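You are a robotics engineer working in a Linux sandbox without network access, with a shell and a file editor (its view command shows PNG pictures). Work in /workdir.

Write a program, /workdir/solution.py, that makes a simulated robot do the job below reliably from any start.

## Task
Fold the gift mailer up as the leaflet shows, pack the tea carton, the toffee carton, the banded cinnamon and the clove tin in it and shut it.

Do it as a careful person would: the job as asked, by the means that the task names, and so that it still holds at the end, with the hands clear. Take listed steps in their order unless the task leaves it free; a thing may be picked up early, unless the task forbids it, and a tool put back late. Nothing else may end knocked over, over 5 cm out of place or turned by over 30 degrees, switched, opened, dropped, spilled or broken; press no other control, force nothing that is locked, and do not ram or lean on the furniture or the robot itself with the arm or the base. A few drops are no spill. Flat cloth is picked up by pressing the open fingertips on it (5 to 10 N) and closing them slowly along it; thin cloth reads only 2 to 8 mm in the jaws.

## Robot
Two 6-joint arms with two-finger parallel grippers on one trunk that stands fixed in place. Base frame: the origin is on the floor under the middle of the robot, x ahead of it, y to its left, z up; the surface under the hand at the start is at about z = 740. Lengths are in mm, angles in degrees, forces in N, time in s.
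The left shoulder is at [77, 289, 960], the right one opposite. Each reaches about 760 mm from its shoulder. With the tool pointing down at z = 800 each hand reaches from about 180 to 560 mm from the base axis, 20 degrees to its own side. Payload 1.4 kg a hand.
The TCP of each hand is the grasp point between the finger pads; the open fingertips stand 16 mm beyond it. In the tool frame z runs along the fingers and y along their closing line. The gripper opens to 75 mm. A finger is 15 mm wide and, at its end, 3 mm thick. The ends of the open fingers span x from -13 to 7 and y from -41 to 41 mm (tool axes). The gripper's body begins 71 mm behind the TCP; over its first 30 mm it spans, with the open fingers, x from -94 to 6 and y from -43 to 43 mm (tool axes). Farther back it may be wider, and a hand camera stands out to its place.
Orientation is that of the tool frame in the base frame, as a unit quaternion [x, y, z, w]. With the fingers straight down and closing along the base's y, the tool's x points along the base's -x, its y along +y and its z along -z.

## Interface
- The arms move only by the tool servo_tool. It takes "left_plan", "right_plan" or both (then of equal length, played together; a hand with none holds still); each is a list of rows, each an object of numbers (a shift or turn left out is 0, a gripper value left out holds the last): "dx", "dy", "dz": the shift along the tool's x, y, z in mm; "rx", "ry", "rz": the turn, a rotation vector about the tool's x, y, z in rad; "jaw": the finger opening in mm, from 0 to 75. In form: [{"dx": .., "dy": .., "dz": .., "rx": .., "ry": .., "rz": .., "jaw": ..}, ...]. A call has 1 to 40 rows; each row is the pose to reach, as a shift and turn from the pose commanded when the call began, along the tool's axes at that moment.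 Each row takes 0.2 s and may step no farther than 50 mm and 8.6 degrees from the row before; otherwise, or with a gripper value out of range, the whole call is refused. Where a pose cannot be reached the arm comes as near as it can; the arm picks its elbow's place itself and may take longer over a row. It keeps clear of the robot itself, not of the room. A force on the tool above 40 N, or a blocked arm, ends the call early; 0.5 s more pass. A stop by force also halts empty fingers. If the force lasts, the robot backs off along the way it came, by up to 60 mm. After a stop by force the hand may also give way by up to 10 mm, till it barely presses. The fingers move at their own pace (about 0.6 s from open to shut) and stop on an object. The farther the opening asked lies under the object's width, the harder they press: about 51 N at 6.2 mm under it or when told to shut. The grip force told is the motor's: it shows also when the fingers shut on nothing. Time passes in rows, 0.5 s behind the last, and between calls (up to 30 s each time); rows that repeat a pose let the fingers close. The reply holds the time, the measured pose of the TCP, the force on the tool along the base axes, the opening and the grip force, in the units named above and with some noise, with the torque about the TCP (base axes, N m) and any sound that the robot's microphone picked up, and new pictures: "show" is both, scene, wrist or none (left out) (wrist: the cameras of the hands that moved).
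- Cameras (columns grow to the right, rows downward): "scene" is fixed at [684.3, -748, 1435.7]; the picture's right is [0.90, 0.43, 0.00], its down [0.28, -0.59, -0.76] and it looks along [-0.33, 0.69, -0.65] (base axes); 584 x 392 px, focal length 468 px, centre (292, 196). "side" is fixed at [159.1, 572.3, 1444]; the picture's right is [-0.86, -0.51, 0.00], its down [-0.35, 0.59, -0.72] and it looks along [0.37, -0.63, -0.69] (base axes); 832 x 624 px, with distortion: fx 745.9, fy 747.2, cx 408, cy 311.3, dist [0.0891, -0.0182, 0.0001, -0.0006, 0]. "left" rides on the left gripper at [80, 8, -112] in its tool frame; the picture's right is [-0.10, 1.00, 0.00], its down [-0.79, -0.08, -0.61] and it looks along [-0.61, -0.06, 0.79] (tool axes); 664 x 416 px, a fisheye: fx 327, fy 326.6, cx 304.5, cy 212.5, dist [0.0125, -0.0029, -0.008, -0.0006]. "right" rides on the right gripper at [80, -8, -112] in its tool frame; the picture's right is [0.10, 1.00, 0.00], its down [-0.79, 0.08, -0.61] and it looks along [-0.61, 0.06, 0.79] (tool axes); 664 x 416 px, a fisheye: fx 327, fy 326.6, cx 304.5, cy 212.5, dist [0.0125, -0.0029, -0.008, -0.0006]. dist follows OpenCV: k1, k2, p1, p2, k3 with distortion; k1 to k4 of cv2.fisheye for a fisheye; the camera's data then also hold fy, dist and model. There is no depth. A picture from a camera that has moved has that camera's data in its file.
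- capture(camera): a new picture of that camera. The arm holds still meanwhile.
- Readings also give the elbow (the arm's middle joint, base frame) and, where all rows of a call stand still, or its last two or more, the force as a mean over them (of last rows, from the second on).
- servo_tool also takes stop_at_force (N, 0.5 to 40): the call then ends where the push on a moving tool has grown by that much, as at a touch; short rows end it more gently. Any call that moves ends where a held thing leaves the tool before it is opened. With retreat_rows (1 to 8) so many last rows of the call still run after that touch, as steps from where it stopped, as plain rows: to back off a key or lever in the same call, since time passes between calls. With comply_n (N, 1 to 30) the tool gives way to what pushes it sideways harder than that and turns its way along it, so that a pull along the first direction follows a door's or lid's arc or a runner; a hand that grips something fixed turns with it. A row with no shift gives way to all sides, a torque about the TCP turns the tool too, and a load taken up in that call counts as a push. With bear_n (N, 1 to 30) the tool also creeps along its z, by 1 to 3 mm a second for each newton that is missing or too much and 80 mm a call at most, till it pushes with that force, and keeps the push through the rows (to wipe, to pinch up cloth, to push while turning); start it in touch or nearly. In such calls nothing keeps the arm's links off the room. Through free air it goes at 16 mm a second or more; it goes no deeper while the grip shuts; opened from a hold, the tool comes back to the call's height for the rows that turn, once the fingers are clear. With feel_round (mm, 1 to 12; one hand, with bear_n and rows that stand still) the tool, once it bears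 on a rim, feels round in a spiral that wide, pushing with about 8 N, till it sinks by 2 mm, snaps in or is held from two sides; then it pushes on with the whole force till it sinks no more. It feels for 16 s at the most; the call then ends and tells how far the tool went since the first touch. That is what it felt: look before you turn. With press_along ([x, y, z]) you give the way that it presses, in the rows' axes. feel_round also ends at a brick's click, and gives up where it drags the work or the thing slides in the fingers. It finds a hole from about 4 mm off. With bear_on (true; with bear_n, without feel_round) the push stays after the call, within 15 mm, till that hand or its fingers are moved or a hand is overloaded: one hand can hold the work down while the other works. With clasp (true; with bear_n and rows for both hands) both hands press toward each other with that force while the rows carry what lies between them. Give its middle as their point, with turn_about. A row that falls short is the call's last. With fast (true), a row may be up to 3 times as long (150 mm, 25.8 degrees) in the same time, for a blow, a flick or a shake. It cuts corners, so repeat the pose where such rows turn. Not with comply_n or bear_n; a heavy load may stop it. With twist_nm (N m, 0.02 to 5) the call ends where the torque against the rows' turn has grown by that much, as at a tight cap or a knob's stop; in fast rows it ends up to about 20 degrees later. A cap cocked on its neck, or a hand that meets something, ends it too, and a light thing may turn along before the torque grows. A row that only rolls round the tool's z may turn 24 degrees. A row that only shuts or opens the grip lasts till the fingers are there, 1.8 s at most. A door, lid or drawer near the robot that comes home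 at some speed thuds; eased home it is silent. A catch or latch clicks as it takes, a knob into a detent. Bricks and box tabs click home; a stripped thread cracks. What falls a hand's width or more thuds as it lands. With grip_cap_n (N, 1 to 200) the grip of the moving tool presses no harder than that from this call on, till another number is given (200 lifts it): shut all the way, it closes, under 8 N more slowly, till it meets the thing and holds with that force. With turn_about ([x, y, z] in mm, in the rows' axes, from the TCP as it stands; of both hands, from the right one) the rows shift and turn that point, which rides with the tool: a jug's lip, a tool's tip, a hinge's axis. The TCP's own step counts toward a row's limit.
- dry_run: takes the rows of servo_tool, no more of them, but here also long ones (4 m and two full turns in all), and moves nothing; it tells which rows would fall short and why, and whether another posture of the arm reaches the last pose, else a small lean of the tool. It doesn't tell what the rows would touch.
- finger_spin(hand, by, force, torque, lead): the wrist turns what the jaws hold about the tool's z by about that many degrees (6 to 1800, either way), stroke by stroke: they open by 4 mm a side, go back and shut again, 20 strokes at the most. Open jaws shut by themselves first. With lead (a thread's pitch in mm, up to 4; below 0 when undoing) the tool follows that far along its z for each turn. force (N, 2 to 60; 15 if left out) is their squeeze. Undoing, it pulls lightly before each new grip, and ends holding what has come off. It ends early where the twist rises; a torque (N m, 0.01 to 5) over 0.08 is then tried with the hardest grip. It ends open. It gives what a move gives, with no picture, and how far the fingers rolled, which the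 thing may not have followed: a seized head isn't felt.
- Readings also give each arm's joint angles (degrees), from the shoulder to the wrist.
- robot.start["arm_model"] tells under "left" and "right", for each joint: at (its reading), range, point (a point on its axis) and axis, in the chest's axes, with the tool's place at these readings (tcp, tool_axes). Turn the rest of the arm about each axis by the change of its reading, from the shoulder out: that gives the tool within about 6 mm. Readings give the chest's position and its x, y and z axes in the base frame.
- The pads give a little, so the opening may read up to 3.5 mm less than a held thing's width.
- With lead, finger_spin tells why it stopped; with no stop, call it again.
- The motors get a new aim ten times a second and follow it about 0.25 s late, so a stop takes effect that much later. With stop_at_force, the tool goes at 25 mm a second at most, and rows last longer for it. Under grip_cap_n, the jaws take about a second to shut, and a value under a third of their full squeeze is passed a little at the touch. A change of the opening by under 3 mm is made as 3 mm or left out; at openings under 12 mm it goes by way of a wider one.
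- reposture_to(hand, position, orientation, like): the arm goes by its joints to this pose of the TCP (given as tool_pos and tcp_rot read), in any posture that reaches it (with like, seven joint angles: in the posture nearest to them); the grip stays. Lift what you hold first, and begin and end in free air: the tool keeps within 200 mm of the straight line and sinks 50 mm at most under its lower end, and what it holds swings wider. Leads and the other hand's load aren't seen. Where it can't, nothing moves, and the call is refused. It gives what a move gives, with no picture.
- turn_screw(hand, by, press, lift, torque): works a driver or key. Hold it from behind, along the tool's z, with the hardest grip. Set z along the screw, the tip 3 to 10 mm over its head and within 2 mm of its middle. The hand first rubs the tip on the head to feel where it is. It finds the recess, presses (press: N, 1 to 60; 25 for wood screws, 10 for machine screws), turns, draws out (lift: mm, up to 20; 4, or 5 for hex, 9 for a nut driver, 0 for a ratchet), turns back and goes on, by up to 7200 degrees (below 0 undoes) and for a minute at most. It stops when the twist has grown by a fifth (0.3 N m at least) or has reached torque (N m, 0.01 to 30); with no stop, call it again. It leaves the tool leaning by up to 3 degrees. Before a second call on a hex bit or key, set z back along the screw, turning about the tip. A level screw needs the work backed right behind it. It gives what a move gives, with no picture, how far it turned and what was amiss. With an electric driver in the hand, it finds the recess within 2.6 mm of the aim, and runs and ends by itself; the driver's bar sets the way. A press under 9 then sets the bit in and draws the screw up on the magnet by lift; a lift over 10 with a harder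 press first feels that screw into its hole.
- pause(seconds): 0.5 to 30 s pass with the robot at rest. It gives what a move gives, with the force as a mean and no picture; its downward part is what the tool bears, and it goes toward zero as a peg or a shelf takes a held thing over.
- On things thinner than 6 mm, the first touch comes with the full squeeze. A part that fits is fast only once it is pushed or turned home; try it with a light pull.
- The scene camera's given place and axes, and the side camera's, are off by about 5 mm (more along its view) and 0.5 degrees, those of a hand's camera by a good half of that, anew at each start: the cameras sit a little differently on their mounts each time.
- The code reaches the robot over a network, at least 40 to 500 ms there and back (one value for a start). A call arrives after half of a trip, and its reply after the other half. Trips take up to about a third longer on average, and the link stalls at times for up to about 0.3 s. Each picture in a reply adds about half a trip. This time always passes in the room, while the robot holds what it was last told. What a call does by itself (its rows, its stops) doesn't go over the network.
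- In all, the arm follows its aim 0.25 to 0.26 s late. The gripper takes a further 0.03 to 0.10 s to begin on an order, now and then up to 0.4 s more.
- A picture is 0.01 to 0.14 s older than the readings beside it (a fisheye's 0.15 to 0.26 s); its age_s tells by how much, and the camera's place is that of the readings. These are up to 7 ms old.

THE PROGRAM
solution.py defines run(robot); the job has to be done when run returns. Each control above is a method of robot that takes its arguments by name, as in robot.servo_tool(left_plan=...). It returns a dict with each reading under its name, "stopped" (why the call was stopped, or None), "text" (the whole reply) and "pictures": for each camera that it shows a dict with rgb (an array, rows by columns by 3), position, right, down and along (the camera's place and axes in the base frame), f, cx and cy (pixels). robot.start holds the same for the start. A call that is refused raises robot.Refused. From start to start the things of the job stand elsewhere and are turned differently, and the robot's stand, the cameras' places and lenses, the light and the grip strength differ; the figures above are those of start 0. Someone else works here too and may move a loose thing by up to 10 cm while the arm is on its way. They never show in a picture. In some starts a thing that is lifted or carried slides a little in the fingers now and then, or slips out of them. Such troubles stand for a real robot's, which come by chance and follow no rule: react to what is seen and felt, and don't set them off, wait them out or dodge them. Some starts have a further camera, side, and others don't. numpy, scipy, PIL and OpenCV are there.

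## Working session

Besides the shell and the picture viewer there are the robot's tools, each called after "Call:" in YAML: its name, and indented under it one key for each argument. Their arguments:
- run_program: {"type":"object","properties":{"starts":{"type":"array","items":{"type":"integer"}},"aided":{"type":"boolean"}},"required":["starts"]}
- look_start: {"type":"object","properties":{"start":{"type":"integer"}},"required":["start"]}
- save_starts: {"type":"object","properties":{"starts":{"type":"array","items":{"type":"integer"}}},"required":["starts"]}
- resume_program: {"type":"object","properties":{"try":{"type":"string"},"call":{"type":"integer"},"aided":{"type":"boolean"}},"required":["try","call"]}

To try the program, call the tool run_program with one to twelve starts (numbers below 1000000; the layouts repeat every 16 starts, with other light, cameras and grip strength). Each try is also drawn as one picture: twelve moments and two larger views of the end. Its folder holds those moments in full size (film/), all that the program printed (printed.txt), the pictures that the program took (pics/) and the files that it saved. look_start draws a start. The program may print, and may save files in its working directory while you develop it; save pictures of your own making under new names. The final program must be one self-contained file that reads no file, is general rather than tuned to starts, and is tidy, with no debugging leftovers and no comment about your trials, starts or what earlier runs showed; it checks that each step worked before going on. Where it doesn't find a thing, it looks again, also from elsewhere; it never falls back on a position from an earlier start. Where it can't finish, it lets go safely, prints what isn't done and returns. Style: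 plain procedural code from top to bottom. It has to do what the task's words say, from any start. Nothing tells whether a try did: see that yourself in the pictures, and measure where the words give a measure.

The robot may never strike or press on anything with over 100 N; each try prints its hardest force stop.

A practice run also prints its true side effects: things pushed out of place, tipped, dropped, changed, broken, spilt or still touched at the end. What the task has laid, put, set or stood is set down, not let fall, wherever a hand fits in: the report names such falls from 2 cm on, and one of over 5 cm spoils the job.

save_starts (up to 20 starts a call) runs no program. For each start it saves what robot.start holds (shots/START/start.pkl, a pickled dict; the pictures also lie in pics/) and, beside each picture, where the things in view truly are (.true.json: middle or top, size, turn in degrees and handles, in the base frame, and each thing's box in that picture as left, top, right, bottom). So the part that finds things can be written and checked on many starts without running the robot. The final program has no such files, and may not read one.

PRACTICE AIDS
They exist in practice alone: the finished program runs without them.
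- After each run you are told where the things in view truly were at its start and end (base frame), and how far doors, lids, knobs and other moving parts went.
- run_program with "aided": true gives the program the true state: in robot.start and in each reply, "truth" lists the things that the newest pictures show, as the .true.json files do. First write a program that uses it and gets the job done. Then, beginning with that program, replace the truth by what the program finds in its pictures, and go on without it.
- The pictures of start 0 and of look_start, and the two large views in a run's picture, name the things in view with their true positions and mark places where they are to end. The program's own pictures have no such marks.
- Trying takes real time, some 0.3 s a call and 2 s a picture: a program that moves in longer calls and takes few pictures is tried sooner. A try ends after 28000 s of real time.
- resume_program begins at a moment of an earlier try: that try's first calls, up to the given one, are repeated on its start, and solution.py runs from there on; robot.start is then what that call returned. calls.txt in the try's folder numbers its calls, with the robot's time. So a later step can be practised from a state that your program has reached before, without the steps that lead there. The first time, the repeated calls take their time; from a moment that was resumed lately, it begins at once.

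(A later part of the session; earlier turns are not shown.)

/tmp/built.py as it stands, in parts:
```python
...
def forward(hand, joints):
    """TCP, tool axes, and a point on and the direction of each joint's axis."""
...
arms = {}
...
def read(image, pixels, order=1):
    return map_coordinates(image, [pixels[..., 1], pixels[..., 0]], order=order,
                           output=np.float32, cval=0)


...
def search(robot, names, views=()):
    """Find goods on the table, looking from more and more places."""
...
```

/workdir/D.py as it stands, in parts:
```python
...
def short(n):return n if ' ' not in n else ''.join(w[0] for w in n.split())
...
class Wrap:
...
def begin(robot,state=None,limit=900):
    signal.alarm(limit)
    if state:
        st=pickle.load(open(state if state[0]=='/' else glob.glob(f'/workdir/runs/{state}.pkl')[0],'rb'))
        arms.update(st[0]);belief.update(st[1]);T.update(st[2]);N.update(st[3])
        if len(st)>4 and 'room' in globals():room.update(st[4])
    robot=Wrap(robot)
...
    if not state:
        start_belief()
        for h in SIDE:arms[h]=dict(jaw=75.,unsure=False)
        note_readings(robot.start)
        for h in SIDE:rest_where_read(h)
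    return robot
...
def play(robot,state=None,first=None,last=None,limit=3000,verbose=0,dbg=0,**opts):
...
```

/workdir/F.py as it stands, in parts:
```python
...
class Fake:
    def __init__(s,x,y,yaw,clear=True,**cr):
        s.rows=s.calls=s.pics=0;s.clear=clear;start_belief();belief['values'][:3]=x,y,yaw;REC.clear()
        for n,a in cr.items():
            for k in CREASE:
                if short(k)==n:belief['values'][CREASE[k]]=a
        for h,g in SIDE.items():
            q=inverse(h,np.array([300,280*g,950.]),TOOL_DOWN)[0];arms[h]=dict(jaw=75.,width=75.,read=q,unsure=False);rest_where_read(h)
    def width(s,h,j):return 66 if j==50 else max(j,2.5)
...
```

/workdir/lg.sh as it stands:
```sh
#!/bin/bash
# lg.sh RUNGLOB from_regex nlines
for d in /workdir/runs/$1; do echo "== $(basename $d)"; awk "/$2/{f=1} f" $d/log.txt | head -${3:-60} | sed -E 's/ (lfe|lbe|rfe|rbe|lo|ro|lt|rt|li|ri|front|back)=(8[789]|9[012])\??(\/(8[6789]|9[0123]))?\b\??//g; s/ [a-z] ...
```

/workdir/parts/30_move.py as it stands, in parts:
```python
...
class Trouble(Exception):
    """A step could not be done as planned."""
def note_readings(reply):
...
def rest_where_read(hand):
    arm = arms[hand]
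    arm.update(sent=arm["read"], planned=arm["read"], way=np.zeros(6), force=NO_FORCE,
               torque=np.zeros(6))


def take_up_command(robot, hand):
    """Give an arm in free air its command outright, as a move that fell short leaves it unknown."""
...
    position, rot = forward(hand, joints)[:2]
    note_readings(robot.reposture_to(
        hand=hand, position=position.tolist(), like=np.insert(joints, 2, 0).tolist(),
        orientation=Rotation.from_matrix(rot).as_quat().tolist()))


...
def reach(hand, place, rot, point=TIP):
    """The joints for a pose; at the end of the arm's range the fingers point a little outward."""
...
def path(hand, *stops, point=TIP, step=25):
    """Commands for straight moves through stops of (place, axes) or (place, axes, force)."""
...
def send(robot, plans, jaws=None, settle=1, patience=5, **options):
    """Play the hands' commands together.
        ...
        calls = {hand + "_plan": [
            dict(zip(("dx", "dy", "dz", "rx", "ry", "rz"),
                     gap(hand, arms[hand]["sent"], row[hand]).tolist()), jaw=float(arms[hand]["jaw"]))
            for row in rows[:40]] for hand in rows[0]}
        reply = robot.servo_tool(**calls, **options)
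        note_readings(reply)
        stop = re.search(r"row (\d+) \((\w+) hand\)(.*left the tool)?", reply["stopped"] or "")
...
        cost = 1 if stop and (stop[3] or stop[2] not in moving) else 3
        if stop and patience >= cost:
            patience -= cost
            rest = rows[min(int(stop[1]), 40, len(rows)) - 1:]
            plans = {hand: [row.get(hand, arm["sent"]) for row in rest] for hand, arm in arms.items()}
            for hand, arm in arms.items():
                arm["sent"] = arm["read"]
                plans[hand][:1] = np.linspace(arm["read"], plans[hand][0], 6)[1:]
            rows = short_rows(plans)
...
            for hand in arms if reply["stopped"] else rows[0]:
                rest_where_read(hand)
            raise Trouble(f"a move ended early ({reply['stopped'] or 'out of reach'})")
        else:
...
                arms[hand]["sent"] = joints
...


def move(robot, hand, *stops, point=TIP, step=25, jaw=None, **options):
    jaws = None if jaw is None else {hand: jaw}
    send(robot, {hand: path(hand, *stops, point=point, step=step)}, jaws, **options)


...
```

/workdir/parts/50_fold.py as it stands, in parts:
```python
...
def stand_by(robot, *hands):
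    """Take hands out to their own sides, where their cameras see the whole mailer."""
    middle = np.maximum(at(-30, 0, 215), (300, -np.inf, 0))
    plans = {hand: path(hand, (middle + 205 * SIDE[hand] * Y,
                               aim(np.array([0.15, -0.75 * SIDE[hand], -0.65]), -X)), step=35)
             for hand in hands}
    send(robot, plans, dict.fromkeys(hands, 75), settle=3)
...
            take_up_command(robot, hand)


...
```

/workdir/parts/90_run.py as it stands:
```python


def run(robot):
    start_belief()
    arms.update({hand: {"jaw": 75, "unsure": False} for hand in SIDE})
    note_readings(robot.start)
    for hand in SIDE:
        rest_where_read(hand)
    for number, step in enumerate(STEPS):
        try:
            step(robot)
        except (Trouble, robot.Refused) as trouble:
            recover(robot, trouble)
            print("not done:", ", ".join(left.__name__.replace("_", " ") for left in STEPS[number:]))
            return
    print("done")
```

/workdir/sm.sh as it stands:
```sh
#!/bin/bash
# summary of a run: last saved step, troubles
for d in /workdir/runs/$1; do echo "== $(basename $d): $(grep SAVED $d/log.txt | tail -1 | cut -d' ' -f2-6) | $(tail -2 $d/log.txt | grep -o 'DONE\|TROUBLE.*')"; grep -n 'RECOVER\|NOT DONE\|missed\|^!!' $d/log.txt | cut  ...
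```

```bash
cd /workdir; python - <<'E'
p='parts/30_move.py';s=open(p).read()
old=s[s.index('        elif reply["stopped"] or "short" in reply["text"]:'):s.index('def move(robot')]
new='''        elif reply["stopped"] or short and max(float(short[3]), float(short[4])) > 4.5:
            for hand in arms if reply["stopped"] else rows[0]:
                rest_where_read(hand)
            raise Trouble(f"a move ended early ({reply['stopped'] or 'out of reach'})")
        else:
            played = int(short[2]) if short else 40
            for hand, joints in rows[:played][-1].items():
                arms[hand]["sent"] = joints
                arms[hand]["unsure"] |= bool(short)
            rows = rows[played:]


'''
s=s.replace(old,new)
s=s.replace('''        cost = 1 if stop''','''        short = re.search(r"(\\w+) hand out of reach.*?row (\\d+).*?short by (\\S+) mm and (\\S+)",
                          reply["text"])
        cost = 1 if stop''')
s=s.replace('''r"(\\w+) hand out of reach.*?row (\\d+).*?short by (\\S+) mm and (\\S+)",
                          reply["text"])''','''r"out of reach.*?row (\\d+).*?short by (\\S+) mm and (\\S+)", reply["text"])''')
s=s.replace("max(float(short[3]), float(short[4]))","max(float(short[2]), float(short[3]))").replace("played = int(short[2])","played = int(short[1])")
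s=s.replace('''    joints = arms[hand]["sent"]
    position, rot = forward(hand, joints)[:2]
    note_readings(robot.reposture_to(''','''    joints, arms[hand]["unsure"] = arms[hand]["sent"], False
    position, rot = forward(hand, joints)[:2]
    note_readings(robot.reposture_to(''')
open(p,'w').write(s)
p='parts/50_fold.py';s=open(p).read()
s=s.replace('''    send(robot, plans, dict.fromkeys(hands, 75), settle=3)
''','''    send(robot, plans, dict.fromkeys(hands, 75), settle=3)
    for hand in hands:
        if arms[hand]["unsure"]:
            take_up_command(robot, hand)
''')
open(p,'w').write(s)
p='parts/90_run.py';s=open(p).read()
s=s.replace('{"jaw": 75}','{"jaw": 75, "unsure": False}')
open(p,'w').write(s)
p='D.py';s=open(p).read()
s=s.replace("    robot=Wrap(robot)\n","    robot=Wrap(robot)\n    for a in arms.values():a.setdefault('unsure',False)\n").replace("arms[h]=dict(jaw=75.)","arms[h]=dict(jaw=75.,unsure=False)")
open(p,'w').write(s)
p='F.py';s=open(p).read()
s=s.replace("dict(jaw=75.,width=75.,read=q)","dict(jaw=75.,width=75.,read=q,unsure=False)")
open(p,'w').write(s)
E
sed -n '/^def send/,/^def move/p' parts/30_move.py; python build.py /tmp/built.py && python -c "import sys;sys.path.insert(0,'/tmp');import built;print('ok')"
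cat > solution.py <<'E'
import sys,os; sys.path.insert(0,'/workdir')
from D import *
def run(robot):
    play(robot,limit=4000,tries=2)
E
```

```text
def send(robot, plans, jaws=None, settle=1, patience=5, **options):
    """Play the hands' commands together.

    Card that yields between the fingers reads as a thing lost from them, and a light knock as
    a load. Any stop slackens both arms, so they take up their commands again, gently, as often
    as patience allows; after a load, only once.
    """
    moving, rows = list(plans), short_rows(plans)
    rows += rows[-1:] * settle
    for hand, jaw in (jaws or {}).items():
        arms[hand]["jaw"] = jaw
    while rows:
        calls = {hand + "_plan": [
            dict(zip(("dx", "dy", "dz", "rx", "ry", "rz"),
                     gap(hand, arms[hand]["sent"], row[hand]).tolist()), jaw=float(arms[hand]["jaw"]))
            for row in rows[:40]] for hand in rows[0]}
        reply = robot.servo_tool(**calls, **options)
        note_readings(reply)
        stop = re.search(r"row (\d+) \((\w+) hand\)(.*left the tool)?", reply["stopped"] or "")
        short = re.search(r"out of reach.*?row (\d+).*?short by (\S+) mm and (\S+)", reply["text"])
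        cost = 1 if stop and (stop[3] or stop[2] not in moving) else 3
        if stop and patience >= cost:
            patience -= cost
            rest = rows[min(int(stop[1]), 40, len(rows)) - 1:]
            plans = {hand: [row.get(hand, arm["sent"]) for row in rest] for hand, arm in arms.items()}
            for hand, arm in arms.items():
                arm["sent"] = arm["read"]
                plans[hand][:1] = np.linspace(arm["read"], plans[hand][0], 6)[1:]
            rows = short_rows(plans)
        elif reply["stopped"] or short and max(float(short[2]), float(short[3])) > 4.5:
            for hand in arms if reply["stopped"] else rows[0]:
                rest_where_read(hand)
            raise Trouble(f"a move ended early ({reply['stopped'] or 'out of reach'})")
        else:
            played = int(short[1]) if short else 40
            for hand, joints in rows[:played][-1].items():
                arms[hand]["sent"] = joints
                arms[hand]["unsure"] |= bool(short)
            rows = rows[played:]


def move(robot, hand, *stops, point=TIP, step=25, jaw=None, **options):
1827 lines; long: [224, 440, 572, 584, 776, 786, 1011, 1012, 1043, 1044, 1177, 1296, 1355, 1566, 1585, 1825]
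ok
```

Call:
run_program:
  starts: [22,25,29,17]
  aided: true

```text
start 22: the program ran to its end; ended at 1543 s after 633 calls; force stops 0; side effects: none; picture: runs/086_start22/film.png
truly, at the start (base frame, mm): gift mailer middle [573.0, -241.0, 741.0], turned 106.0 degrees; tea carton middle [610.0, 124.0, 750.0], turned 88.0 degrees; gift mailer inside top [569.0, -242.0, 743.0], turned 106.0 degrees; toffee carton middle [339.0, 155.0, 749.0], turned -32.0 degrees; banded cinnamon middle [322.0, -471.0, 749.0], turned 111.0 degrees; clove tin middle [409.0, -537.0, 749.0], turned 78.0 degrees; gift mailer tuck flap middle [325.0, -310.0, 741.0], turned to -0.0 degrees (shut 90.0, open 0.0); gift mailer lid middle [405.0, -288.0, 741.0], turned to -0.0 degrees (shut 90.0, open 0.0); gift mailer right lid wing middle [374.0, -177.0, 741.0], turned to 0.0 degrees (shut 90.0, open 0.0); gift mailer left lid wing middle [435.0, -399.0, 741.0], turned to 0.0 degrees (shut 90.0, open 0.0); gift mailer back wall middle [488.0, -265.0, 741.0], turned to -0.0 degrees (shut 90.0, open 0.0); gift mailer right back ear middle [456.0, -144.0, 741.0], turned to 0.0 degrees (shut 90.0, open 0.0); gift mailer left back ear middle [523.0, -385.0, 741.0], turned to 0.0 degrees (shut 90.0, open 0.0); gift mailer right inner wall middle [518.0, -44.0, 741.0], turned to 0.0 degrees (shut 90.0, open 0.0); gift mailer right wall top middle [527.0, -78.0, 741.0], turned to 0.0 degrees (shut 90.0, open 0.0); gift mailer right outer wall middle [537.0, -111.0, 741.0], turned to -0.0 degrees (shut 90.0, open 0.0)
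truly, at the end (base frame, mm): gift mailer middle [387.0, 1.0, 741.0], turned -92.0 degrees; tea carton middle [390.0, -6.0, 753.0], turned 178.0 degrees; gift mailer inside top [391.0, 1.0, 743.0], turned -92.0 degrees; toffee carton middle [394.0, 54.0, 752.0], turned -3.0 degrees; banded cinnamon middle [391.0, -59.0, 752.0], turned 179.0 degrees; clove tin middle [400.0, -6.0, 772.0], turned 158.0 degrees; gift mailer right wall top middle [384.0, -99.0, 805.0], turned to 86.9 degrees (shut 90.0, open 0.0); gift mailer left wall top middle [390.0, 101.0, 805.0], turned to 84.9 degrees (shut 90.0, open 0.0); gift mailer right lid wing middle [384.0, -90.0, 781.0], turned to 90.8 degrees (shut 90.0, open 0.0); gift mailer right outer wall middle [384.0, -102.0, 773.0], turned to 89.6 degrees (shut 90.0, open 0.0); gift mailer right front ear middle [352.0, -98.0, 772.0], turned to 89.5 degrees (shut 90.0, open 0.0); gift mailer right inner wall middle [384.0, -95.0, 774.0], turned to 92.5 degrees (shut 90.0, open 0.0); gift mailer left front ear middle [358.0, 102.0, 772.0], turned to 89.5 degrees (shut 90.0, open 0.0); gift mailer left outer wall middle [390.0, 105.0, 773.0], turned to 89.6 degrees (shut 90.0, open 0.0); gift mailer left lid wing middle [390.0, 92.0, 781.0], turned to 93.3 degrees (shut 90.0, open 0.0); gift mailer left inner wall middle [390.0, 98.0, 774.0], turned to 94.5 degrees (shut 90.0, open 0.0)
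truly, parts that move: gift mailer tuck flap turns from 90 (shut) to 0 (open) degrees: -0 at the start, -0 to 136.6 on the way, 90.3 at the end; gift mailer lid turns from 90 (shut) to 0 (open) degrees: -0 at the start, -2 to 91.4 on the way, 89.4 at the end; gift mailer right lid wing turns from 90 (shut) to 0 (open) degrees: 0 at the start, 0 to 159.6 on the way, 90.8 at the end; gift mailer left lid wing turns from 90 (shut) to 0 (open) degrees: 0 at the start, 0 to 156.5 on the way, 93.3 at the end; gift mailer back wall turns from 90 (shut) to 0 (open) degrees: -0 at the start, -0.1 to 151.7 on the way, 91.1 at the end; gift mailer right back ear turns from 90 (shut) to 0 (open) degrees: 0 at the start, -41.7 to 148.1 on the way, 89.5 at the end; gift mailer left back ear turns from 90 (shut) to 0 (open) degrees: 0 at the start, -20.2 to 145.1 on the way, 89.5 at the end; gift mailer right inner wall turns from 90 (shut) to 0 (open) degrees: 0 at the start, 0 to 109.6 on the way, 92.5 at the end
trouble: the blank lies out of reach
trouble: the blank lies out of reach

start 25: the program ran to its end; ended at 681 s after 314 calls; force stops 0; side effects: none; picture: runs/086_start25/film.png
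truly, at the start (base frame, mm): gift mailer middle [247.0, -82.0, 741.0], turned -94.0 degrees; tea carton middle [313.0, 345.0, 750.0], turned 81.0 degrees; gift mailer inside top [251.0, -82.0, 743.0], turned -94.0 degrees; toffee carton middle [308.0, 219.0, 749.0], turned 25.0 degrees; banded cinnamon middle [482.0, -303.0, 749.0], turned -121.0 degrees; clove tin middle [382.0, -392.0, 749.0], turned -144.0 degrees; gift mailer left outer wall middle [257.0, 53.0, 741.0], turned to -0.0 degrees (shut 90.0, open 0.0); gift mailer left wall top middle [259.0, 88.0, 741.0], turned to 0.0 degrees (shut 90.0, open 0.0); gift mailer right back ear middle [324.0, -213.0, 741.0], turned to 0.0 degrees (shut 90.0, open 0.0); gift mailer left inner wall middle [262.0, 122.0, 741.0], turned to 0.0 degrees (shut 90.0, open 0.0); gift mailer left back ear middle [342.0, 36.0, 741.0], turned to 0.0 degrees (shut 90.0, open 0.0); gift mailer right lid wing middle [412.0, -210.0, 741.0], turned to 0.0 degrees (shut 90.0, open 0.0); gift mailer left front ear middle [170.0, 49.0, 741.0], turned to -0.0 degrees (shut 90.0, open 0.0); gift mailer right outer wall middle [237.0, -216.0, 741.0], turned to -0.0 degrees (shut 90.0, open 0.0); gift mailer right wall top middle [234.0, -251.0, 741.0], turned to 0.0 degrees (shut 90.0, open 0.0); gift mailer back wall middle [335.0, -88.0, 741.0], turned to -0.0 degrees (shut 90.0, open 0.0)
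truly, at the end (base frame, mm): gift mailer middle [318.0, -26.0, 742.0], turned -60.0 degrees; tea carton middle [350.0, 482.0, 750.0], turned 0.0 degrees; gift mailer inside top [321.0, -24.0, 743.0], turned -60.0 degrees; toffee carton middle [422.0, 387.0, 749.0], turned 0.0 degrees; banded cinnamon middle [488.0, -377.0, 749.0], turned 179.0 degrees; clove tin middle [382.0, -392.0, 749.0], turned -144.0 degrees; gift mailer right front ear middle [305.0, -177.0, 742.0], turned to 0.0 degrees (shut 90.0, open 0.0); gift mailer left inner wall middle [216.0, 151.0, 742.0], turned to 0.1 degrees (shut 90.0, open 0.0); gift mailer left back ear middle [330.0, 126.0, 742.0], turned to 0.3 degrees (shut 90.0, open 0.0); gift mailer left wall top middle [233.0, 121.0, 742.0], turned to -0.1 degrees (shut 90.0, open 0.0); gift mailer left outer wall middle [250.0, 91.0, 742.0], turned to 0.0 degrees (shut 90.0, open 0.0); gift mailer right outer wall middle [385.0, -143.0, 742.0], turned to 0.1 degrees (shut 90.0, open 0.0); gift mailer right wall top middle [403.0, -173.0, 742.0], turned to -0.0 degrees (shut 90.0, open 0.0); gift mailer left lid wing middle [412.0, 161.0, 742.0], turned to 0.2 degrees (shut 90.0, open 0.0); gift mailer right inner wall middle [420.0, -203.0, 742.0], turned to -0.0 degrees (shut 90.0, open 0.0); gift mailer front wall middle [242.0, -70.0, 742.0], turned to 0.1 degrees (shut 90.0, open 0.0)
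truly, parts that move: gift mailer left outer wall turns from 90 (shut) to 0 (open) degrees: -0 at the start, -0 to 0.3 on the way, 0 at the end; gift mailer left wall top turns from 90 (shut) to 0 (open) degrees: 0 at the start, -0.1 to 0 on the way, -0.1 at the end; gift mailer right back ear turns from 90 (shut) to 0 (open) degrees: 0 at the start, 0 to 0.3 on the way, 0.2 at the end; gift mailer left inner wall turns from 90 (shut) to 0 (open) degrees: 0 at the start, 0 to 0.1 on the way, 0.1 at the end; gift mailer left back ear turns from 90 (shut) to 0 (open) degrees: 0 at the start, 0 to 0.4 on the way, 0.3 at the end; gift mailer right lid wing turns from 90 (shut) to 0 (open) degrees: 0 at the start, 0 to 0.3 on the way, 0.2 at the end; gift mailer left front ear turns from 90 (shut) to 0 (open) degrees: -0 at the start, -0 to -0 on the way, 0 at the end; gift mailer right outer wall turns from 90 (shut) to 0 (open) degrees: -0 at the start, -0 to 0.2 on the way, 0.1 at the end

start 29: the program ran to its end; ended at 1340 s after 587 calls; force stops 1, the hardest at 40 N; side effects: none; picture: runs/086_start29/film.png
truly, at the start (base frame, mm): gift mailer middle [307.0, -25.0, 741.0], turned -60.0 degrees; tea carton middle [235.0, 311.0, 750.0], turned -104.0 degrees; gift mailer inside top [310.0, -23.0, 743.0], turned -60.0 degrees; toffee carton middle [422.0, 292.0, 749.0], turned -119.0 degrees; banded cinnamon middle [360.0, -445.0, 749.0], turned 122.0 degrees; clove tin middle [253.0, -290.0, 749.0], turned -156.0 degrees; gift mailer left back ear middle [318.0, 127.0, 741.0], turned to 0.0 degrees (shut 90.0, open 0.0); gift mailer right front ear middle [296.0, -176.0, 741.0], turned to -0.0 degrees (shut 90.0, open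 0.0); gift mailer right wall top middle [393.0, -171.0, 741.0], turned to 0.0 degrees (shut 90.0, open 0.0); gift mailer right inner wall middle [410.0, -201.0, 741.0], turned to 0.0 degrees (shut 90.0, open 0.0); gift mailer right outer wall middle [375.0, -141.0, 741.0], turned to -0.0 degrees (shut 90.0, open 0.0); gift mailer back wall middle [383.0, 20.0, 741.0], turned to -0.0 degrees (shut 90.0, open 0.0); gift mailer left outer wall middle [238.0, 91.0, 741.0], turned to -0.0 degrees (shut 90.0, open 0.0); gift mailer left lid wing middle [399.0, 163.0, 741.0], turned to 0.0 degrees (shut 90.0, open 0.0); gift mailer left wall top middle [221.0, 122.0, 741.0], turned to 0.0 degrees (shut 90.0, open 0.0); gift mailer lid middle [457.0, 64.0, 741.0], turned to -0.0 degrees (shut 90.0, open 0.0)
truly, at the end (base frame, mm): gift mailer middle [447.0, -2.0, 741.0], turned -73.0 degrees; tea carton middle [450.0, -9.0, 753.0], turned -162.0 degrees; gift mailer inside top [450.0, -1.0, 743.0], turned -73.0 degrees; toffee carton middle [428.0, 52.0, 752.0], turned -162.0 degrees; banded cinnamon middle [461.0, -65.0, 752.0], turned -161.0 degrees; clove tin middle [460.0, -4.0, 772.0], turned 129.0 degrees; gift mailer left lid wing middle [420.0, 84.0, 828.0], turned to 94.9 degrees (shut 90.0, open 0.0); gift mailer left wall top middle [417.0, 93.0, 805.0], turned to 85.5 degrees (shut 90.0, open 0.0); gift mailer tuck flap middle [400.0, -17.0, 880.0], turned to 49.7 degrees (shut 90.0, open 0.0); gift mailer right lid wing middle [474.0, -88.0, 828.0], turned to 95.2 degrees (shut 90.0, open 0.0); gift mailer right wall top middle [477.0, -98.0, 805.0], turned to 82.7 degrees (shut 90.0, open 0.0); gift mailer left outer wall middle [416.0, 96.0, 773.0],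 turned to 89.6 degrees (shut 90.0, open 0.0); gift mailer left front ear middle [387.0, 84.0, 771.0], turned to 89.5 degrees (shut 90.0, open 0.0); gift mailer left inner wall middle [418.0, 90.0, 774.0], turned to 93.8 degrees (shut 90.0, open 0.0); gift mailer right front ear middle [447.0, -107.0, 771.0], turned to 89.5 degrees (shut 90.0, open 0.0); gift mailer left back ear middle [446.0, 103.0, 771.0], turned to 89.5 degrees (shut 90.0, open 0.0)
truly, parts that move: gift mailer left back ear turns from 90 (shut) to 0 (open) degrees: 0 at the start, -21.8 to 152.9 on the way, 89.5 at the end; gift mailer right front ear turns from 90 (shut) to 0 (open) degrees: -0 at the start, -9.1 to 154 on the way, 89.5 at the end; gift mailer right wall top turns from 90 (shut) to 0 (open) degrees: 0 at the start, -0.1 to 98.7 on the way, 82.7 at the end; gift mailer right inner wall turns from 90 (shut) to 0 (open) degrees: 0 at the start, -0.1 to 110.4 on the way, 96.6 at the end; gift mailer right outer wall turns from 90 (shut) to 0 (open) degrees: -0 at the start, -0.1 to 90.4 on the way, 89.6 at the end; gift mailer back wall turns from 90 (shut) to 0 (open) degrees: -0 at the start, -0.1 to 152.5 on the way, 91.2 at the end; gift mailer left outer wall turns from 90 (shut) to 0 (open) degrees: -0 at the start, -0.6 to 90.4 on the way, 89.6 at the end; gift mailer left lid wing turns from 90 (shut) to 0 (open) degrees: 0 at the start, 0 to 159.2 on the way, 94.9 at the end
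trouble: the fingers slipped off the left inner wall
trouble: the fingers slipped off the right inner wall

start 17: the program ran to its end; ended at 805 s after 323 calls; force stops 1, the hardest at 40 N; side effects: none; picture: runs/086_start17/film.png
truly, at the start (base frame, mm): gift mailer middle [431.0, -209.0, 741.0], turned -68.0 degrees; tea carton middle [558.0, 156.0, 750.0], turned 133.0 degrees; gift mailer inside top [435.0, -208.0, 743.0], turned -68.0 degrees; toffee carton middle [676.0, 64.0, 749.0], turned -121.0 degrees; banded cinnamon middle [613.0, -562.0, 749.0], turned -70.0 degrees; clove tin middle [661.0, -360.0, 749.0], turned 131.0 degrees; gift mailer front wall middle [350.0, -243.0, 741.0], turned to 0.0 degrees (shut 90.0, open 0.0); gift mailer right front ear middle [398.0, -358.0, 741.0], turned to -0.0 degrees (shut 90.0, open 0.0); gift mailer right outer wall middle [482.0, -334.0, 741.0], turned to -0.0 degrees (shut 90.0, open 0.0); gift mailer left front ear middle [303.0, -127.0, 741.0], turned to -0.0 degrees (shut 90.0, open 0.0); gift mailer right wall top middle [496.0, -366.0, 741.0], turned to 0.0 degrees (shut 90.0, open 0.0); gift mailer right inner wall middle [509.0, -398.0, 741.0], turned to 0.0 degrees (shut 90.0, open 0.0); gift mailer back wall middle [512.0, -176.0, 741.0], turned to -0.0 degrees (shut 90.0, open 0.0); gift mailer left outer wall middle [380.0, -85.0, 741.0], turned to -0.0 degrees (shut 90.0, open 0.0); gift mailer right back ear middle [559.0, -292.0, 741.0], turned to 0.0 degrees (shut 90.0, open 0.0); gift mailer left wall top middle [366.0, -52.0, 741.0], turned to 0.0 degrees (shut 90.0, open 0.0)
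truly, at the end (base frame, mm): gift mailer middle [406.0, 2.0, 741.0], turned -89.0 degrees; tea carton middle [486.0, 383.0, 750.0], turned -179.0 degrees; gift mailer inside top [410.0, 2.0, 743.0], turned -89.0 degrees; toffee carton middle [370.0, 383.0, 749.0], turned -179.0 degrees; banded cinnamon middle [467.0, -521.0, 749.0], turned -1.0 degrees; clove tin middle [661.0, -360.0, 749.0], turned 131.0 degrees; gift mailer left front ear middle [373.0, 100.0, 771.0], turned to 92.5 degrees (shut 90.0, open 0.0); gift mailer left lid wing middle [468.0, 119.0, 860.0], turned to 0.3 degrees (shut 90.0, open 0.0); gift mailer left back ear middle [438.0, 104.0, 773.0], turned to 87.3 degrees (shut 90.0, open 0.0); gift mailer left outer wall middle [404.0, 137.0, 742.0], turned to 0.2 degrees (shut 90.0, open 0.0); gift mailer left wall top middle [403.0, 172.0, 742.0], turned to -1.1 degrees (shut 90.0, open 0.0); gift mailer left inner wall middle [403.0, 206.0, 748.0], turned to 13.0 degrees (shut 90.0, open 0.0); gift mailer front wall middle [350.0, 1.0, 773.0], turned to 90.6 degrees (shut 90.0, open 0.0); gift mailer lid middle [470.0, 3.0, 859.0], turned to 0.6 degrees (shut 90.0, open 0.0); gift mailer right lid wing middle [472.0, -112.0, 860.0], turned to 0.3 degrees (shut 90.0, open 0.0); gift mailer back wall middle [465.0, 3.0, 773.0], turned to 86.1 degrees (shut 90.0, open 0.0)
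truly, parts that move: gift mailer front wall turns from 90 (shut) to 0 (open) degrees: 0 at the start, 0 to 140.9 on the way, 90.6 at the end; gift mailer right front ear turns from 90 (shut) to 0 (open) degrees: -0 at the start, -12.4 to 156 on the way, 89.5 at the end; gift mailer right outer wall turns from 90 (shut) to 0 (open) degrees: -0 at the start, -0.2 to 90.4 on the way, 89.8 at the end; gift mailer left front ear turns from 90 (shut) to 0 (open) degrees: -0 at the start, -12.4 to 155.4 on the way, 92.5 at the end; gift mailer right wall top turns from 90 (shut) to 0 (open) degrees: 0 at the start, -0.1 to 98.8 on the way, 69.6 at the end; gift mailer right inner wall turns from 90 (shut) to 0 (open) degrees: 0 at the start, 0 to 111.7 on the way, 108.5 at the end; gift mailer back wall turns from 90 (shut) to 0 (open) degrees: -0 at the start, -0.1 to 150.4 on the way, 86.1 at the end; gift mailer left outer wall turns from 90 (shut) to 0 (open) degrees: -0 at the start, -1.2 to 2.2 on the way, 0.2 at the end
```

```bash
cd /workdir; ./sm.sh '086*' 130
```

```text
== 086_start17: turn_ears_in call 276 t 710.2 | TROUBLE the right tabs did not click
6:missed l [260.4 279.6  15.4] F [-0.3  0.6  0.6] w 0.0 [431 -209 22]
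52:!! servo_tool stopped in row 9 (right hand): the force on the tool passed its limit at 40 N (the readings are from after the st
== 086_start22: shut call 633 t 1541.5 | DONE
30:RECOVER the blank lies out of reach
32:RECOVER the blank lies out of reach
== 086_start25: clear_table call 46 t 106.2 | TROUBLE the blank could not be laid straight
== 086_start29: shut call 587 t 1339.4 | DONE
31:!! servo_tool stopped in row 27 (right hand): the force on the tool passed its limit at 40 N (the readings are from after the s
42:RECOVER the fingers slipped off the left inner wall
44:NOT DONE {'left inner': 21}
52:RECOVER the fingers slipped off the right inner wall
67:NOT DONE {'right back ear': 90, 'right front ear': 90}
101:missed r [  41.  -399.4   14.8] F [ 0.5  0.6 -1. ] w 0.4 [400 6 2] front=90? back=88 lfe=90 lbe=90 lo=90 lt=86 li=94 rfe=90? r
```

```bash
cd /workdir; grep -h "dragged\|swung\|RECOVER" runs/086_start25/log.txt | sed -E 's/array//g; s/  +/ /g; s/, 2.8\]|, 0\. \]|, -0\. \]/]/g' | cut -c1-140; echo; grep -h "dragged\|swung\|RECOVER" runs/086_start22/log.txt | sed -E 's/array//g; s/  +/ /g' | cut -c1-140 | head -16
```

```text
('dragged', 16, ([49.9, -0.7]), ([113.4, 104.8])) l [117.2 109.8 2.1] F [ 2.6 4.7 -11.3] w 75.0 [300 -12 -1]
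('swung', 12, ([ 74.2, 203.6]), ([-61.3, 177.3])) l [-57.5 177.1 1.3] F [-5.3 -3. -3.9] w 0.0 [289 -28 28]
('dragged', 16, ([49.3, -0.6]), ([77.8, -5. ])) l [81.6 -1.5 1.4] F [ 5.5 -1. -12.3] w 75.0 [310 -20 28]
('swung', 5, ([ -75.6, -195.4]), ([ -40. , -213.3])) r [ -58.1 -206.3 0.8] F [ 6.7 -3.8 -7.7] w 0.0 [311 -21 28]
('swung', 5, ([ -76.2, -194.8]), ([ -41.6, -212.4])) r [ -53.3 -209.3 0.4] F [ 6.2 -3.2 -7.5] w 0.0 [314 -23 29]
('swung', 4, ([ -75.9, -194.9]), ([ -46.4, -210.4])) r [ -67.7 -201.3 0.7] F [ 6.9 -3.8 -6.1] w 0.0 [315 -24 30]
('swung', 4, ([ -75.9, -194.8]), ([ -46.6, -210.2])) r [ -62.3 -203.9 0.7] F [ 5.9 -3.5 -8.2] w 0.0 [316 -26 30]
('swung', 4, ([ -75.7, -195.1]), ([ -46.4, -210.5])) r [ -69.2 -200.5 0.6] F [ 6.8 -4. -7.3] w 0.0 [318 -28 30]
('swung', 4, ([ -76. , -195.4]), ([ -46.8, -210.7])) r [ -65.9 -203.3 0.8] F [ 6.7 -3.4 -7.1] w 0.0 [318 -29 30]
('swung', 4, ([ -75.9, -194.7]), ([ -46.7, -210. ])) r [ -68.7 -199.9 0.6] F [ 6.8 -4. -6.9] w 0.0 [319 -30 30]
('swung', 4, ([ -75.9, -195. ]), ([ -46.7, -210.2])) r [ -66.2 -201.7 0.9] F [ 6.8 -3.6 -7. ] w 0.0 [320 -32 30]
('swung', 4, ([ -75.2, -194.6]), ([ -46.1, -209.8])) r [ -66.4 -200.6 0.8] F [ 6.6 -4. -6.7] w 0.0 [321 -33 30]
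('dragged', 16, ([50. , -0.4]), ([50.2, 16.3])) l [51.4 22.4 0.8] F [ -0. 5.7 -11.6] w 74.9 [315 -22 30]
('swung', 4, ([ -75.7, -195.1]), ([ -46.9, -210.2])) r [ -67.5 -200.4 0.9] F [ 6.3 -4. -8.2] w 0.0 [316 -23 30]
('swung', 4, ([ -75.5, -194.6]), ([ -46.9, -209.7])) r [ -62.6 -203.7 0.9] F [ 6.2 -3.3 -7.5] w 0.0 [316 -24 30]
('swung', 4, ([ -75.7, -194.9]), ([ -46.9, -210. ])) r [ -70.5 -200.5 0.7] F [ 7.1 -3.3 -7.4] w 0.0 [317 -25 30]

('dragged', 16, ([50.5, -1.9, 2.8]), ([ 72.7, -308.8, 2.8])) r [ 72.3 -311.9 3. ] F [ 0.4 -6. -13.3] w 75.1 [486 -22 -167]
('swung', 20, ([ -74.1, -195.7, 0. ]), ([ 196.2, -174.4, 0. ])) l [ 192.6 -182.6 2. ] F [ 5.3 4.7 -8.8] w 0.0 [444 13 -102]
('swung', 22, ([ 243.8, -112.4, 0. ]), ([192.1, 172.1, 0. ])) r [195.1 173.3 0.1] F [-4.4 3.1 -6.5] w 0.0 [416 13 -35]
('dragged', 16, ([50.5, -1.7, 2.8]), ([28.3, -0.7, 2.8])) l [23.6 -1.2 -0.4] F [ -5.7 0.1 -10.7] w 75.1 [402 25 -35]
('swung', 4, ([ 243.4, -111.5, 0. ]), ([258.1, -79.7, 0. ])) r [ 249.9 -101.4 0.4] F [ 2.4 8.2 -10.2] w 0.0 [402 26 -35]
('swung', 4, ([ 243.2, -110.7, 0. ]), ([257.9, -78.9, 0. ])) r [250.2 -97.1 -0.3] F [ 2.5 7.4 -9. ] w 0.0 [402 25 -35]
RECOVER the blank lies out of reach
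RECOVER the blank lies out of reach
('swung', 4, ([ 242.9, -110.6, 0. ]), ([257.4, -79.4, 0. ])) r [258.7 -81.7 -0.3] F [ 1.8 6.3 -8.9] w 0.0 [405 21 -31]
('swung', 11, ([ 75. , 202.3, 0. ]), ([-46.8, 183.2, 0. ])) l [-45.8 188.2 -2.5] F [-4. -2.9 0.1] w 0.0 [383 15 -8]
('swung', 5, ([ 75.6, 202.4, 0. ]), ([ 30.2, 204.2, 0. ])) l [ 24.8 206.1 -1.9] F [-4. -0.4 -1.8] w 0.0 [377 14 0]
('dragged', 16, ([50.3, -0.9, 2.8]), ([ 68.8, -18.4, 2.8])) l [ 72.9 -19.1 1.4] F [ 4. -4.2 -12.5] w 75.1 [394 2 0]
```

```bash
cd /workdir; ./lg.sh 086_start29 'SAVED turn_flaps_in' 16 150; ./lg.sh 086_start29 'SAVED raise_front ' 38 150 | cut -c1-150; ./lg.sh 086_start17 'SAVED raise_back' 22 170
```

```text
== 086_start29
SAVED turn_flaps_in call 555 t 1290.4 [387 6 3][385.4 3.5 3.5] tuck=39/40 lw=95/97 lt=86/90 li=94/90 rw=95/95 rt=83/90 ri=97?/90
in [430 10 14] lid=80 tuck=56 lw=95 lt=86? li=94? rw=95 rt=83 ri=97
held [430 10 14] lid=80 tuck=55 lw=95 lt=86 li=94 rw=95 rt=83? ri=97?
open [432 11 14] lid=80 tuck=56 lw=95 lt=86 li=94 rw=95? rt=83? ri=97?
free [432 11 14] lid=80 tuck=56 lw=95 lt=86 li=94 rw=95? rt=83? ri=97?
90 [436 9 14] lid=67 tuck=54 lw=95 lt=86 li=94 rw=95 rt=83? ri=97?
pressed [436 9 14] lid=54 tuck=51 lw=95 lt=86 li=94 rw=95 rt=83? ri=97?
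f 106le, 107ri, 108sc 250 1.21 mis 0.265 [447 -2 17][411.1 1.9 -1.5] lid=44?/90 tuck=50/90 lw=95/97 lt=86/90 li=94/90 rw=95/95 rt=83/90 ri=97?/90
 rescan {lid: np.float64(30.346716168751314)}
f 106le, 107ri, 108sc 280 1.17 mis 0.223 [447 -2 17][413.3 0.1 0.1] lid=44?/32 tuck=50/90 lw=95/97 lt=86/90 li=94/90 rw=95/95 rt=83/90 ri=97?/90
f 106le, 107ri, 108sc 468 1.02 mis 0.015 [447 -2 17][444.8 -4.7 17.8] lid=44?/73 tuck=50/90 lw=95/97 lt=86/90 li=94/90 rw=95/95 rt=83/90 ri=97?/90
 rescan {lid: np.float64(53.10214793446049)}
f 106le, 107ri, 108sc 431 0.84 mis 0.010 [447 -2 17][444.1 -5.1 17.4] lid=44?/52 tuck=50/90 lw=95/97 lt=86/90 li=94/90 rw=95/95 rt=83/90 ri=97?/90
SAVED shut call 587 t 1339.4 [447 -2 17][444.1 -5.1 17.4] lid=44?/52 tuck=50/90 lw=95/97 lt=86/90 li=94/90 rw=95/95 rt=83/90 ri=97?/90
DONE
== 086_start29
SAVED raise_front call 144 t 314.3 [345 -15 14][341.9 -17. 14.1] front=83/83 lfe=-1/-11 rfe=-1/-8
f 32le 439 0.37 mis 0.002 [340 -15 14][338.5 -16.6 14.5] lfe=-1/-11 rfe=-1/-8
f 33le, 34ri, 35sc 1248 0.3 mis 0.002 [346 1 0][343.4 -0.4 0.6] front=83?/93 lfe=-1/-9 rfe=-1/-7
f 36le 227 0.28 mis 0.006 [346 1 0][343.4 0.5 0.5] front=83/93 lfe=-1/-9 rfe=-1/-7
shut l [-13.2 206.5 1.4] F [ 0.3 0.6 -14.4] w 51.0 [345 6 0] front=82
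rolled l [-31. 191.8 20.9] F [ 1.7 0.9 -20.5] w 49.1 [345 6 0] front=82
RECOVER the fingers slipped off the left inner wall
f 37le, 38ri, 39sc 1242 0.28 mis 0.002 [345 7 0][342.5 4.7 -0.1] front=82?/92 lfe=-1/-9 rfe=-1/-7
NOT DONE {left inner: 21}
f 40le 257 0.29 mis 0.005 [345 7 0][342.3 6.1 -0.3] front=82/92 lfe=-1/-9 rfe=-1/-7
shut l [ -3.3 204.6 -0.7] F [ 0.3 0. -23.3] w 67.5 [344 11 -1] front=82
rolled l [ -2.3 188.2 23.8] F [ 0.7 -2.3 -20.3] w 60.8 [344 10 -1] front=82 lt=4 li=53
f 41le, 42ri, 43sc 1236 0.27 mis 0.002 [344 11 0][341.4 8.6 -0.3] front=82?/93 lfe=-1/-9 li=22/23 rfe=-1/-7
f 44ri 373 0.34 mis 0.003 [344 11 0][341.5 7.2 -0.2] front=82/93 lfe=-1/-9 li=22/23 rfe=-1/-7
shut r [ -3. -201.1 0.9] F [ 0. 0.2 -17.8] w 70.1 [343 9 0] front=82 li=22
rolled r [ -3.9 -182.3 23.6] F [ 0.4 1. -17.4] w 49.6 [343 11 0] front=82 li=22 ri=19
RECOVER the fingers slipped off the right inner wall
f 45le, 46ri, 47sc 1255 0.34 mis 0.002 [343 10 0][340.5 8.3 -0.3] front=82?/93 lfe=-1/-8 li=22/23 rfe=-1/-7 ri=19/17
SAVED raise_side_edges call 212 t 460.1 [343 10 0][340.5 8.3 -0.3] front=82?/93 lfe=-1/-8 li=22/23 rfe=-1/-7 ri=19/17
f 48le, 49ri 425 1.05 mis 0.007 [344 10 -1][340.5 7.5 0. ] front=82/83 back=21/20 lfe=-1/-8 li=22/23 rfe=-1/-7 ri=19?/17
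back max [343 10 -1] front=77 back=152 lbe=-15? lt=-5 li=4 rbe=-45 ri=19?
f 50le, 51ri, 52sc 1161 0.47 mis 0.002 [343 10 -1][340.8 7.9 -0.4] front=77?/84 lfe=-1/-8 lbe=-22/-21 li=13/11 rfe=-1/-6 rbe=-22?/-21 ri=19/18
SAVED raise_back call 244 t 563.2 [343 10 -1][340.8 7.9 -0.4] front=77?/84 lfe=-1/-8 lbe=-22/-21 li=13/11 rfe=-1/-6 rbe=-22?/-21 ri=19/18
f 53ri 303 0.61 mis 0.004 [342 9 -1 t1][340.8 7.7 -0.4] lfe=-1/-8 lbe=-22/-22 li=13/11 rfe=-1?/-6 rbe=-22?/-21 ri=19?/18
f 54le, 55ri, 56sc 1142 0.44 mis 0.001 [395 1 0][392.7 -0.5 0.1] front=83?/89 lfe=-1/-8 lbe=-22/-22 li=13/11 rfe=-1/-6 rbe=-22/-21 ri=19/18
f 57le 361 0.56 mis 0.003 [390 2 0][391.5 -0.5 0.3] back=86/88 lfe=-1?/-8 lbe=-22?/-22 li=13?/11 rfe=-1/-6 rbe=-22/-21 ri=19/19
f 58le, 59ri, 60sc 1209 0.47 mis 0.001 [390 1 0][387.9 -1.3 0.1] front=83?/86 back=74/76 lfe=93/90 li=13/12 rfe=-1/-6 rbe=-22?/-21 ri=19/19
f 61ri 359 0.42 mis 0.002 [392 2 0][389.8 -0.2 0.6] back=76/76 lfe=93/90 li=13/12 rfe=-1/-6 rbe=-22?/-21 ri=19?/19
f 62le, 63ri, 64sc 1245 0.46 mis 0.003 [394 5 2][391.4 2.1 1.8] front=83?/85 back=71/73 lfe=93/90 li=13/12 rbe=-17?/90 ri=19/19
 rescan {right back ear: np.float64(-20.022162904699712)}
f 62le, 63ri, 64sc 1319 0.44 mis 0.001 [394 5 2][391.4 2.1 1.8] front=83?/85 back=71/73 lfe=93/91 li=13/12 rbe=-17?/-18 ri=19/19
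NOT DONE {right back ear: 90, right front ear: 90}
f 65ri 385 0.58 mis 0.001 [392 6 2][389.9 2.9 2.3] back=74/73 lfe=93/91 li=13/12 rbe=-17?/-18 ri=19?/19
f 66le, 67ri, 68sc 1266 0.44 mis 0.001 [392 6 2][390.1 2.6 2. ] front=83?/85 back=70/74 lfe=93/91 li=13/12 ri=19/19
SAVED turn_ears_in call 320 t 800.7 [392 6 2][390.1 2.6 2. ] front=83?/85 back=70/74 lfe=93/91 li=13/12 ri=19/19
f 69ri 349 0.5 mis 0.001 [392 6 2][389.1 3.2 2.3] back=74/74 lfe=93/91 li=13/12 ri=19?/19
f 70ri 354 0.47 mis 0.001 [392 6 2][390. 3.7 2.1] lfe=93/91 li=13/12 ri=19?/19
 ~~ heard: click, click
== 086_start17
SAVED raise_back call 231 t 553.4 [404 0 -1][406.7 -1.1 -1.3] front=80?/81 lfe=-1/-3 lbe=-18?/-17 li=13/13 rfe=-1/-6 rbe=-18/-17 ri=22/23
f 45le 377 0.7 mis 0.004 [402 0 -1][407.1 -1.4 -0.9] lfe=-1?/-3 lbe=-18?/-18 li=13?/13 rfe=-1/-6 rbe=-18/-17 ri=22/24
f 46le, 47ri, 48sc 1340 0.41 mis 0.001 [402 0 -1][404.7 -1.8 -1.2] front=84?/86 back=73/75 lfe=93/91 li=13/13 rfe=-1/-5 rbe=-18?/-17 ri=22/24
f 49ri 369 0.47 mis 0.002 [402 -1 -1][404.4 -2.1 -0.8] back=75/75 lfe=93/91 li=13/13 rfe=-1?/-5 rbe=-18?/-17 ri=22?/24
!! servo_tool stopped in row 9 (right hand): the force on the tool passed its limit at 40 N (the readings are from after the stop); the commanded pose is now the measured
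 at left [-56.7 48.4 42.3] q [ 27.7 26.7 125.1 6.2 50.8 -56.3] F [-0.1, 0.5, -1.7] [(-1, finger, front), (14, finger, left front ear), (40, cam, left inner)]
 at right [ 91.4 -148.4 40.7] q [ 0.7 67. 58.3 60.3 38.4 -3.2] F [5.9, -0.6, -0.5] [(4, finger, right wing), (21, finger, table), (29, finger, right back ear)]
f 50le, 51ri, 52sc 1338 0.38 mis 0.001 [402 0 -1][404.4 -1.7 -1.2] front=84?/86 back=72/74 lfe=93/92 li=13/13 rfe=93/92 ri=22/24
SAVED turn_ears_in call 276 t 710.2 [402 0 -1][404.4 -1.7 -1.2] front=84?/86 back=72/74 lfe=93/92 li=13/13 rfe=93/92 ri=22/24
f 53ri 340 0.46 mis 0.002 [402 0 0][404.2 -1.6 -0.5] back=73/74 lfe=93/92 li=13/13 rfe=93/93 ri=22?/24
f 54ri 347 0.38 mis 0.002 [402 0 0][405.1 -1.4 -0.7] lfe=93/92 li=13/13 rfe=93/93 ri=22?/24
TROUBLE the right tabs did not click
[406 2 1][405.1 -1.4 -0.7] back=86/91 li=13/13/-0 rt=70?/-0 ri=108?/24
```

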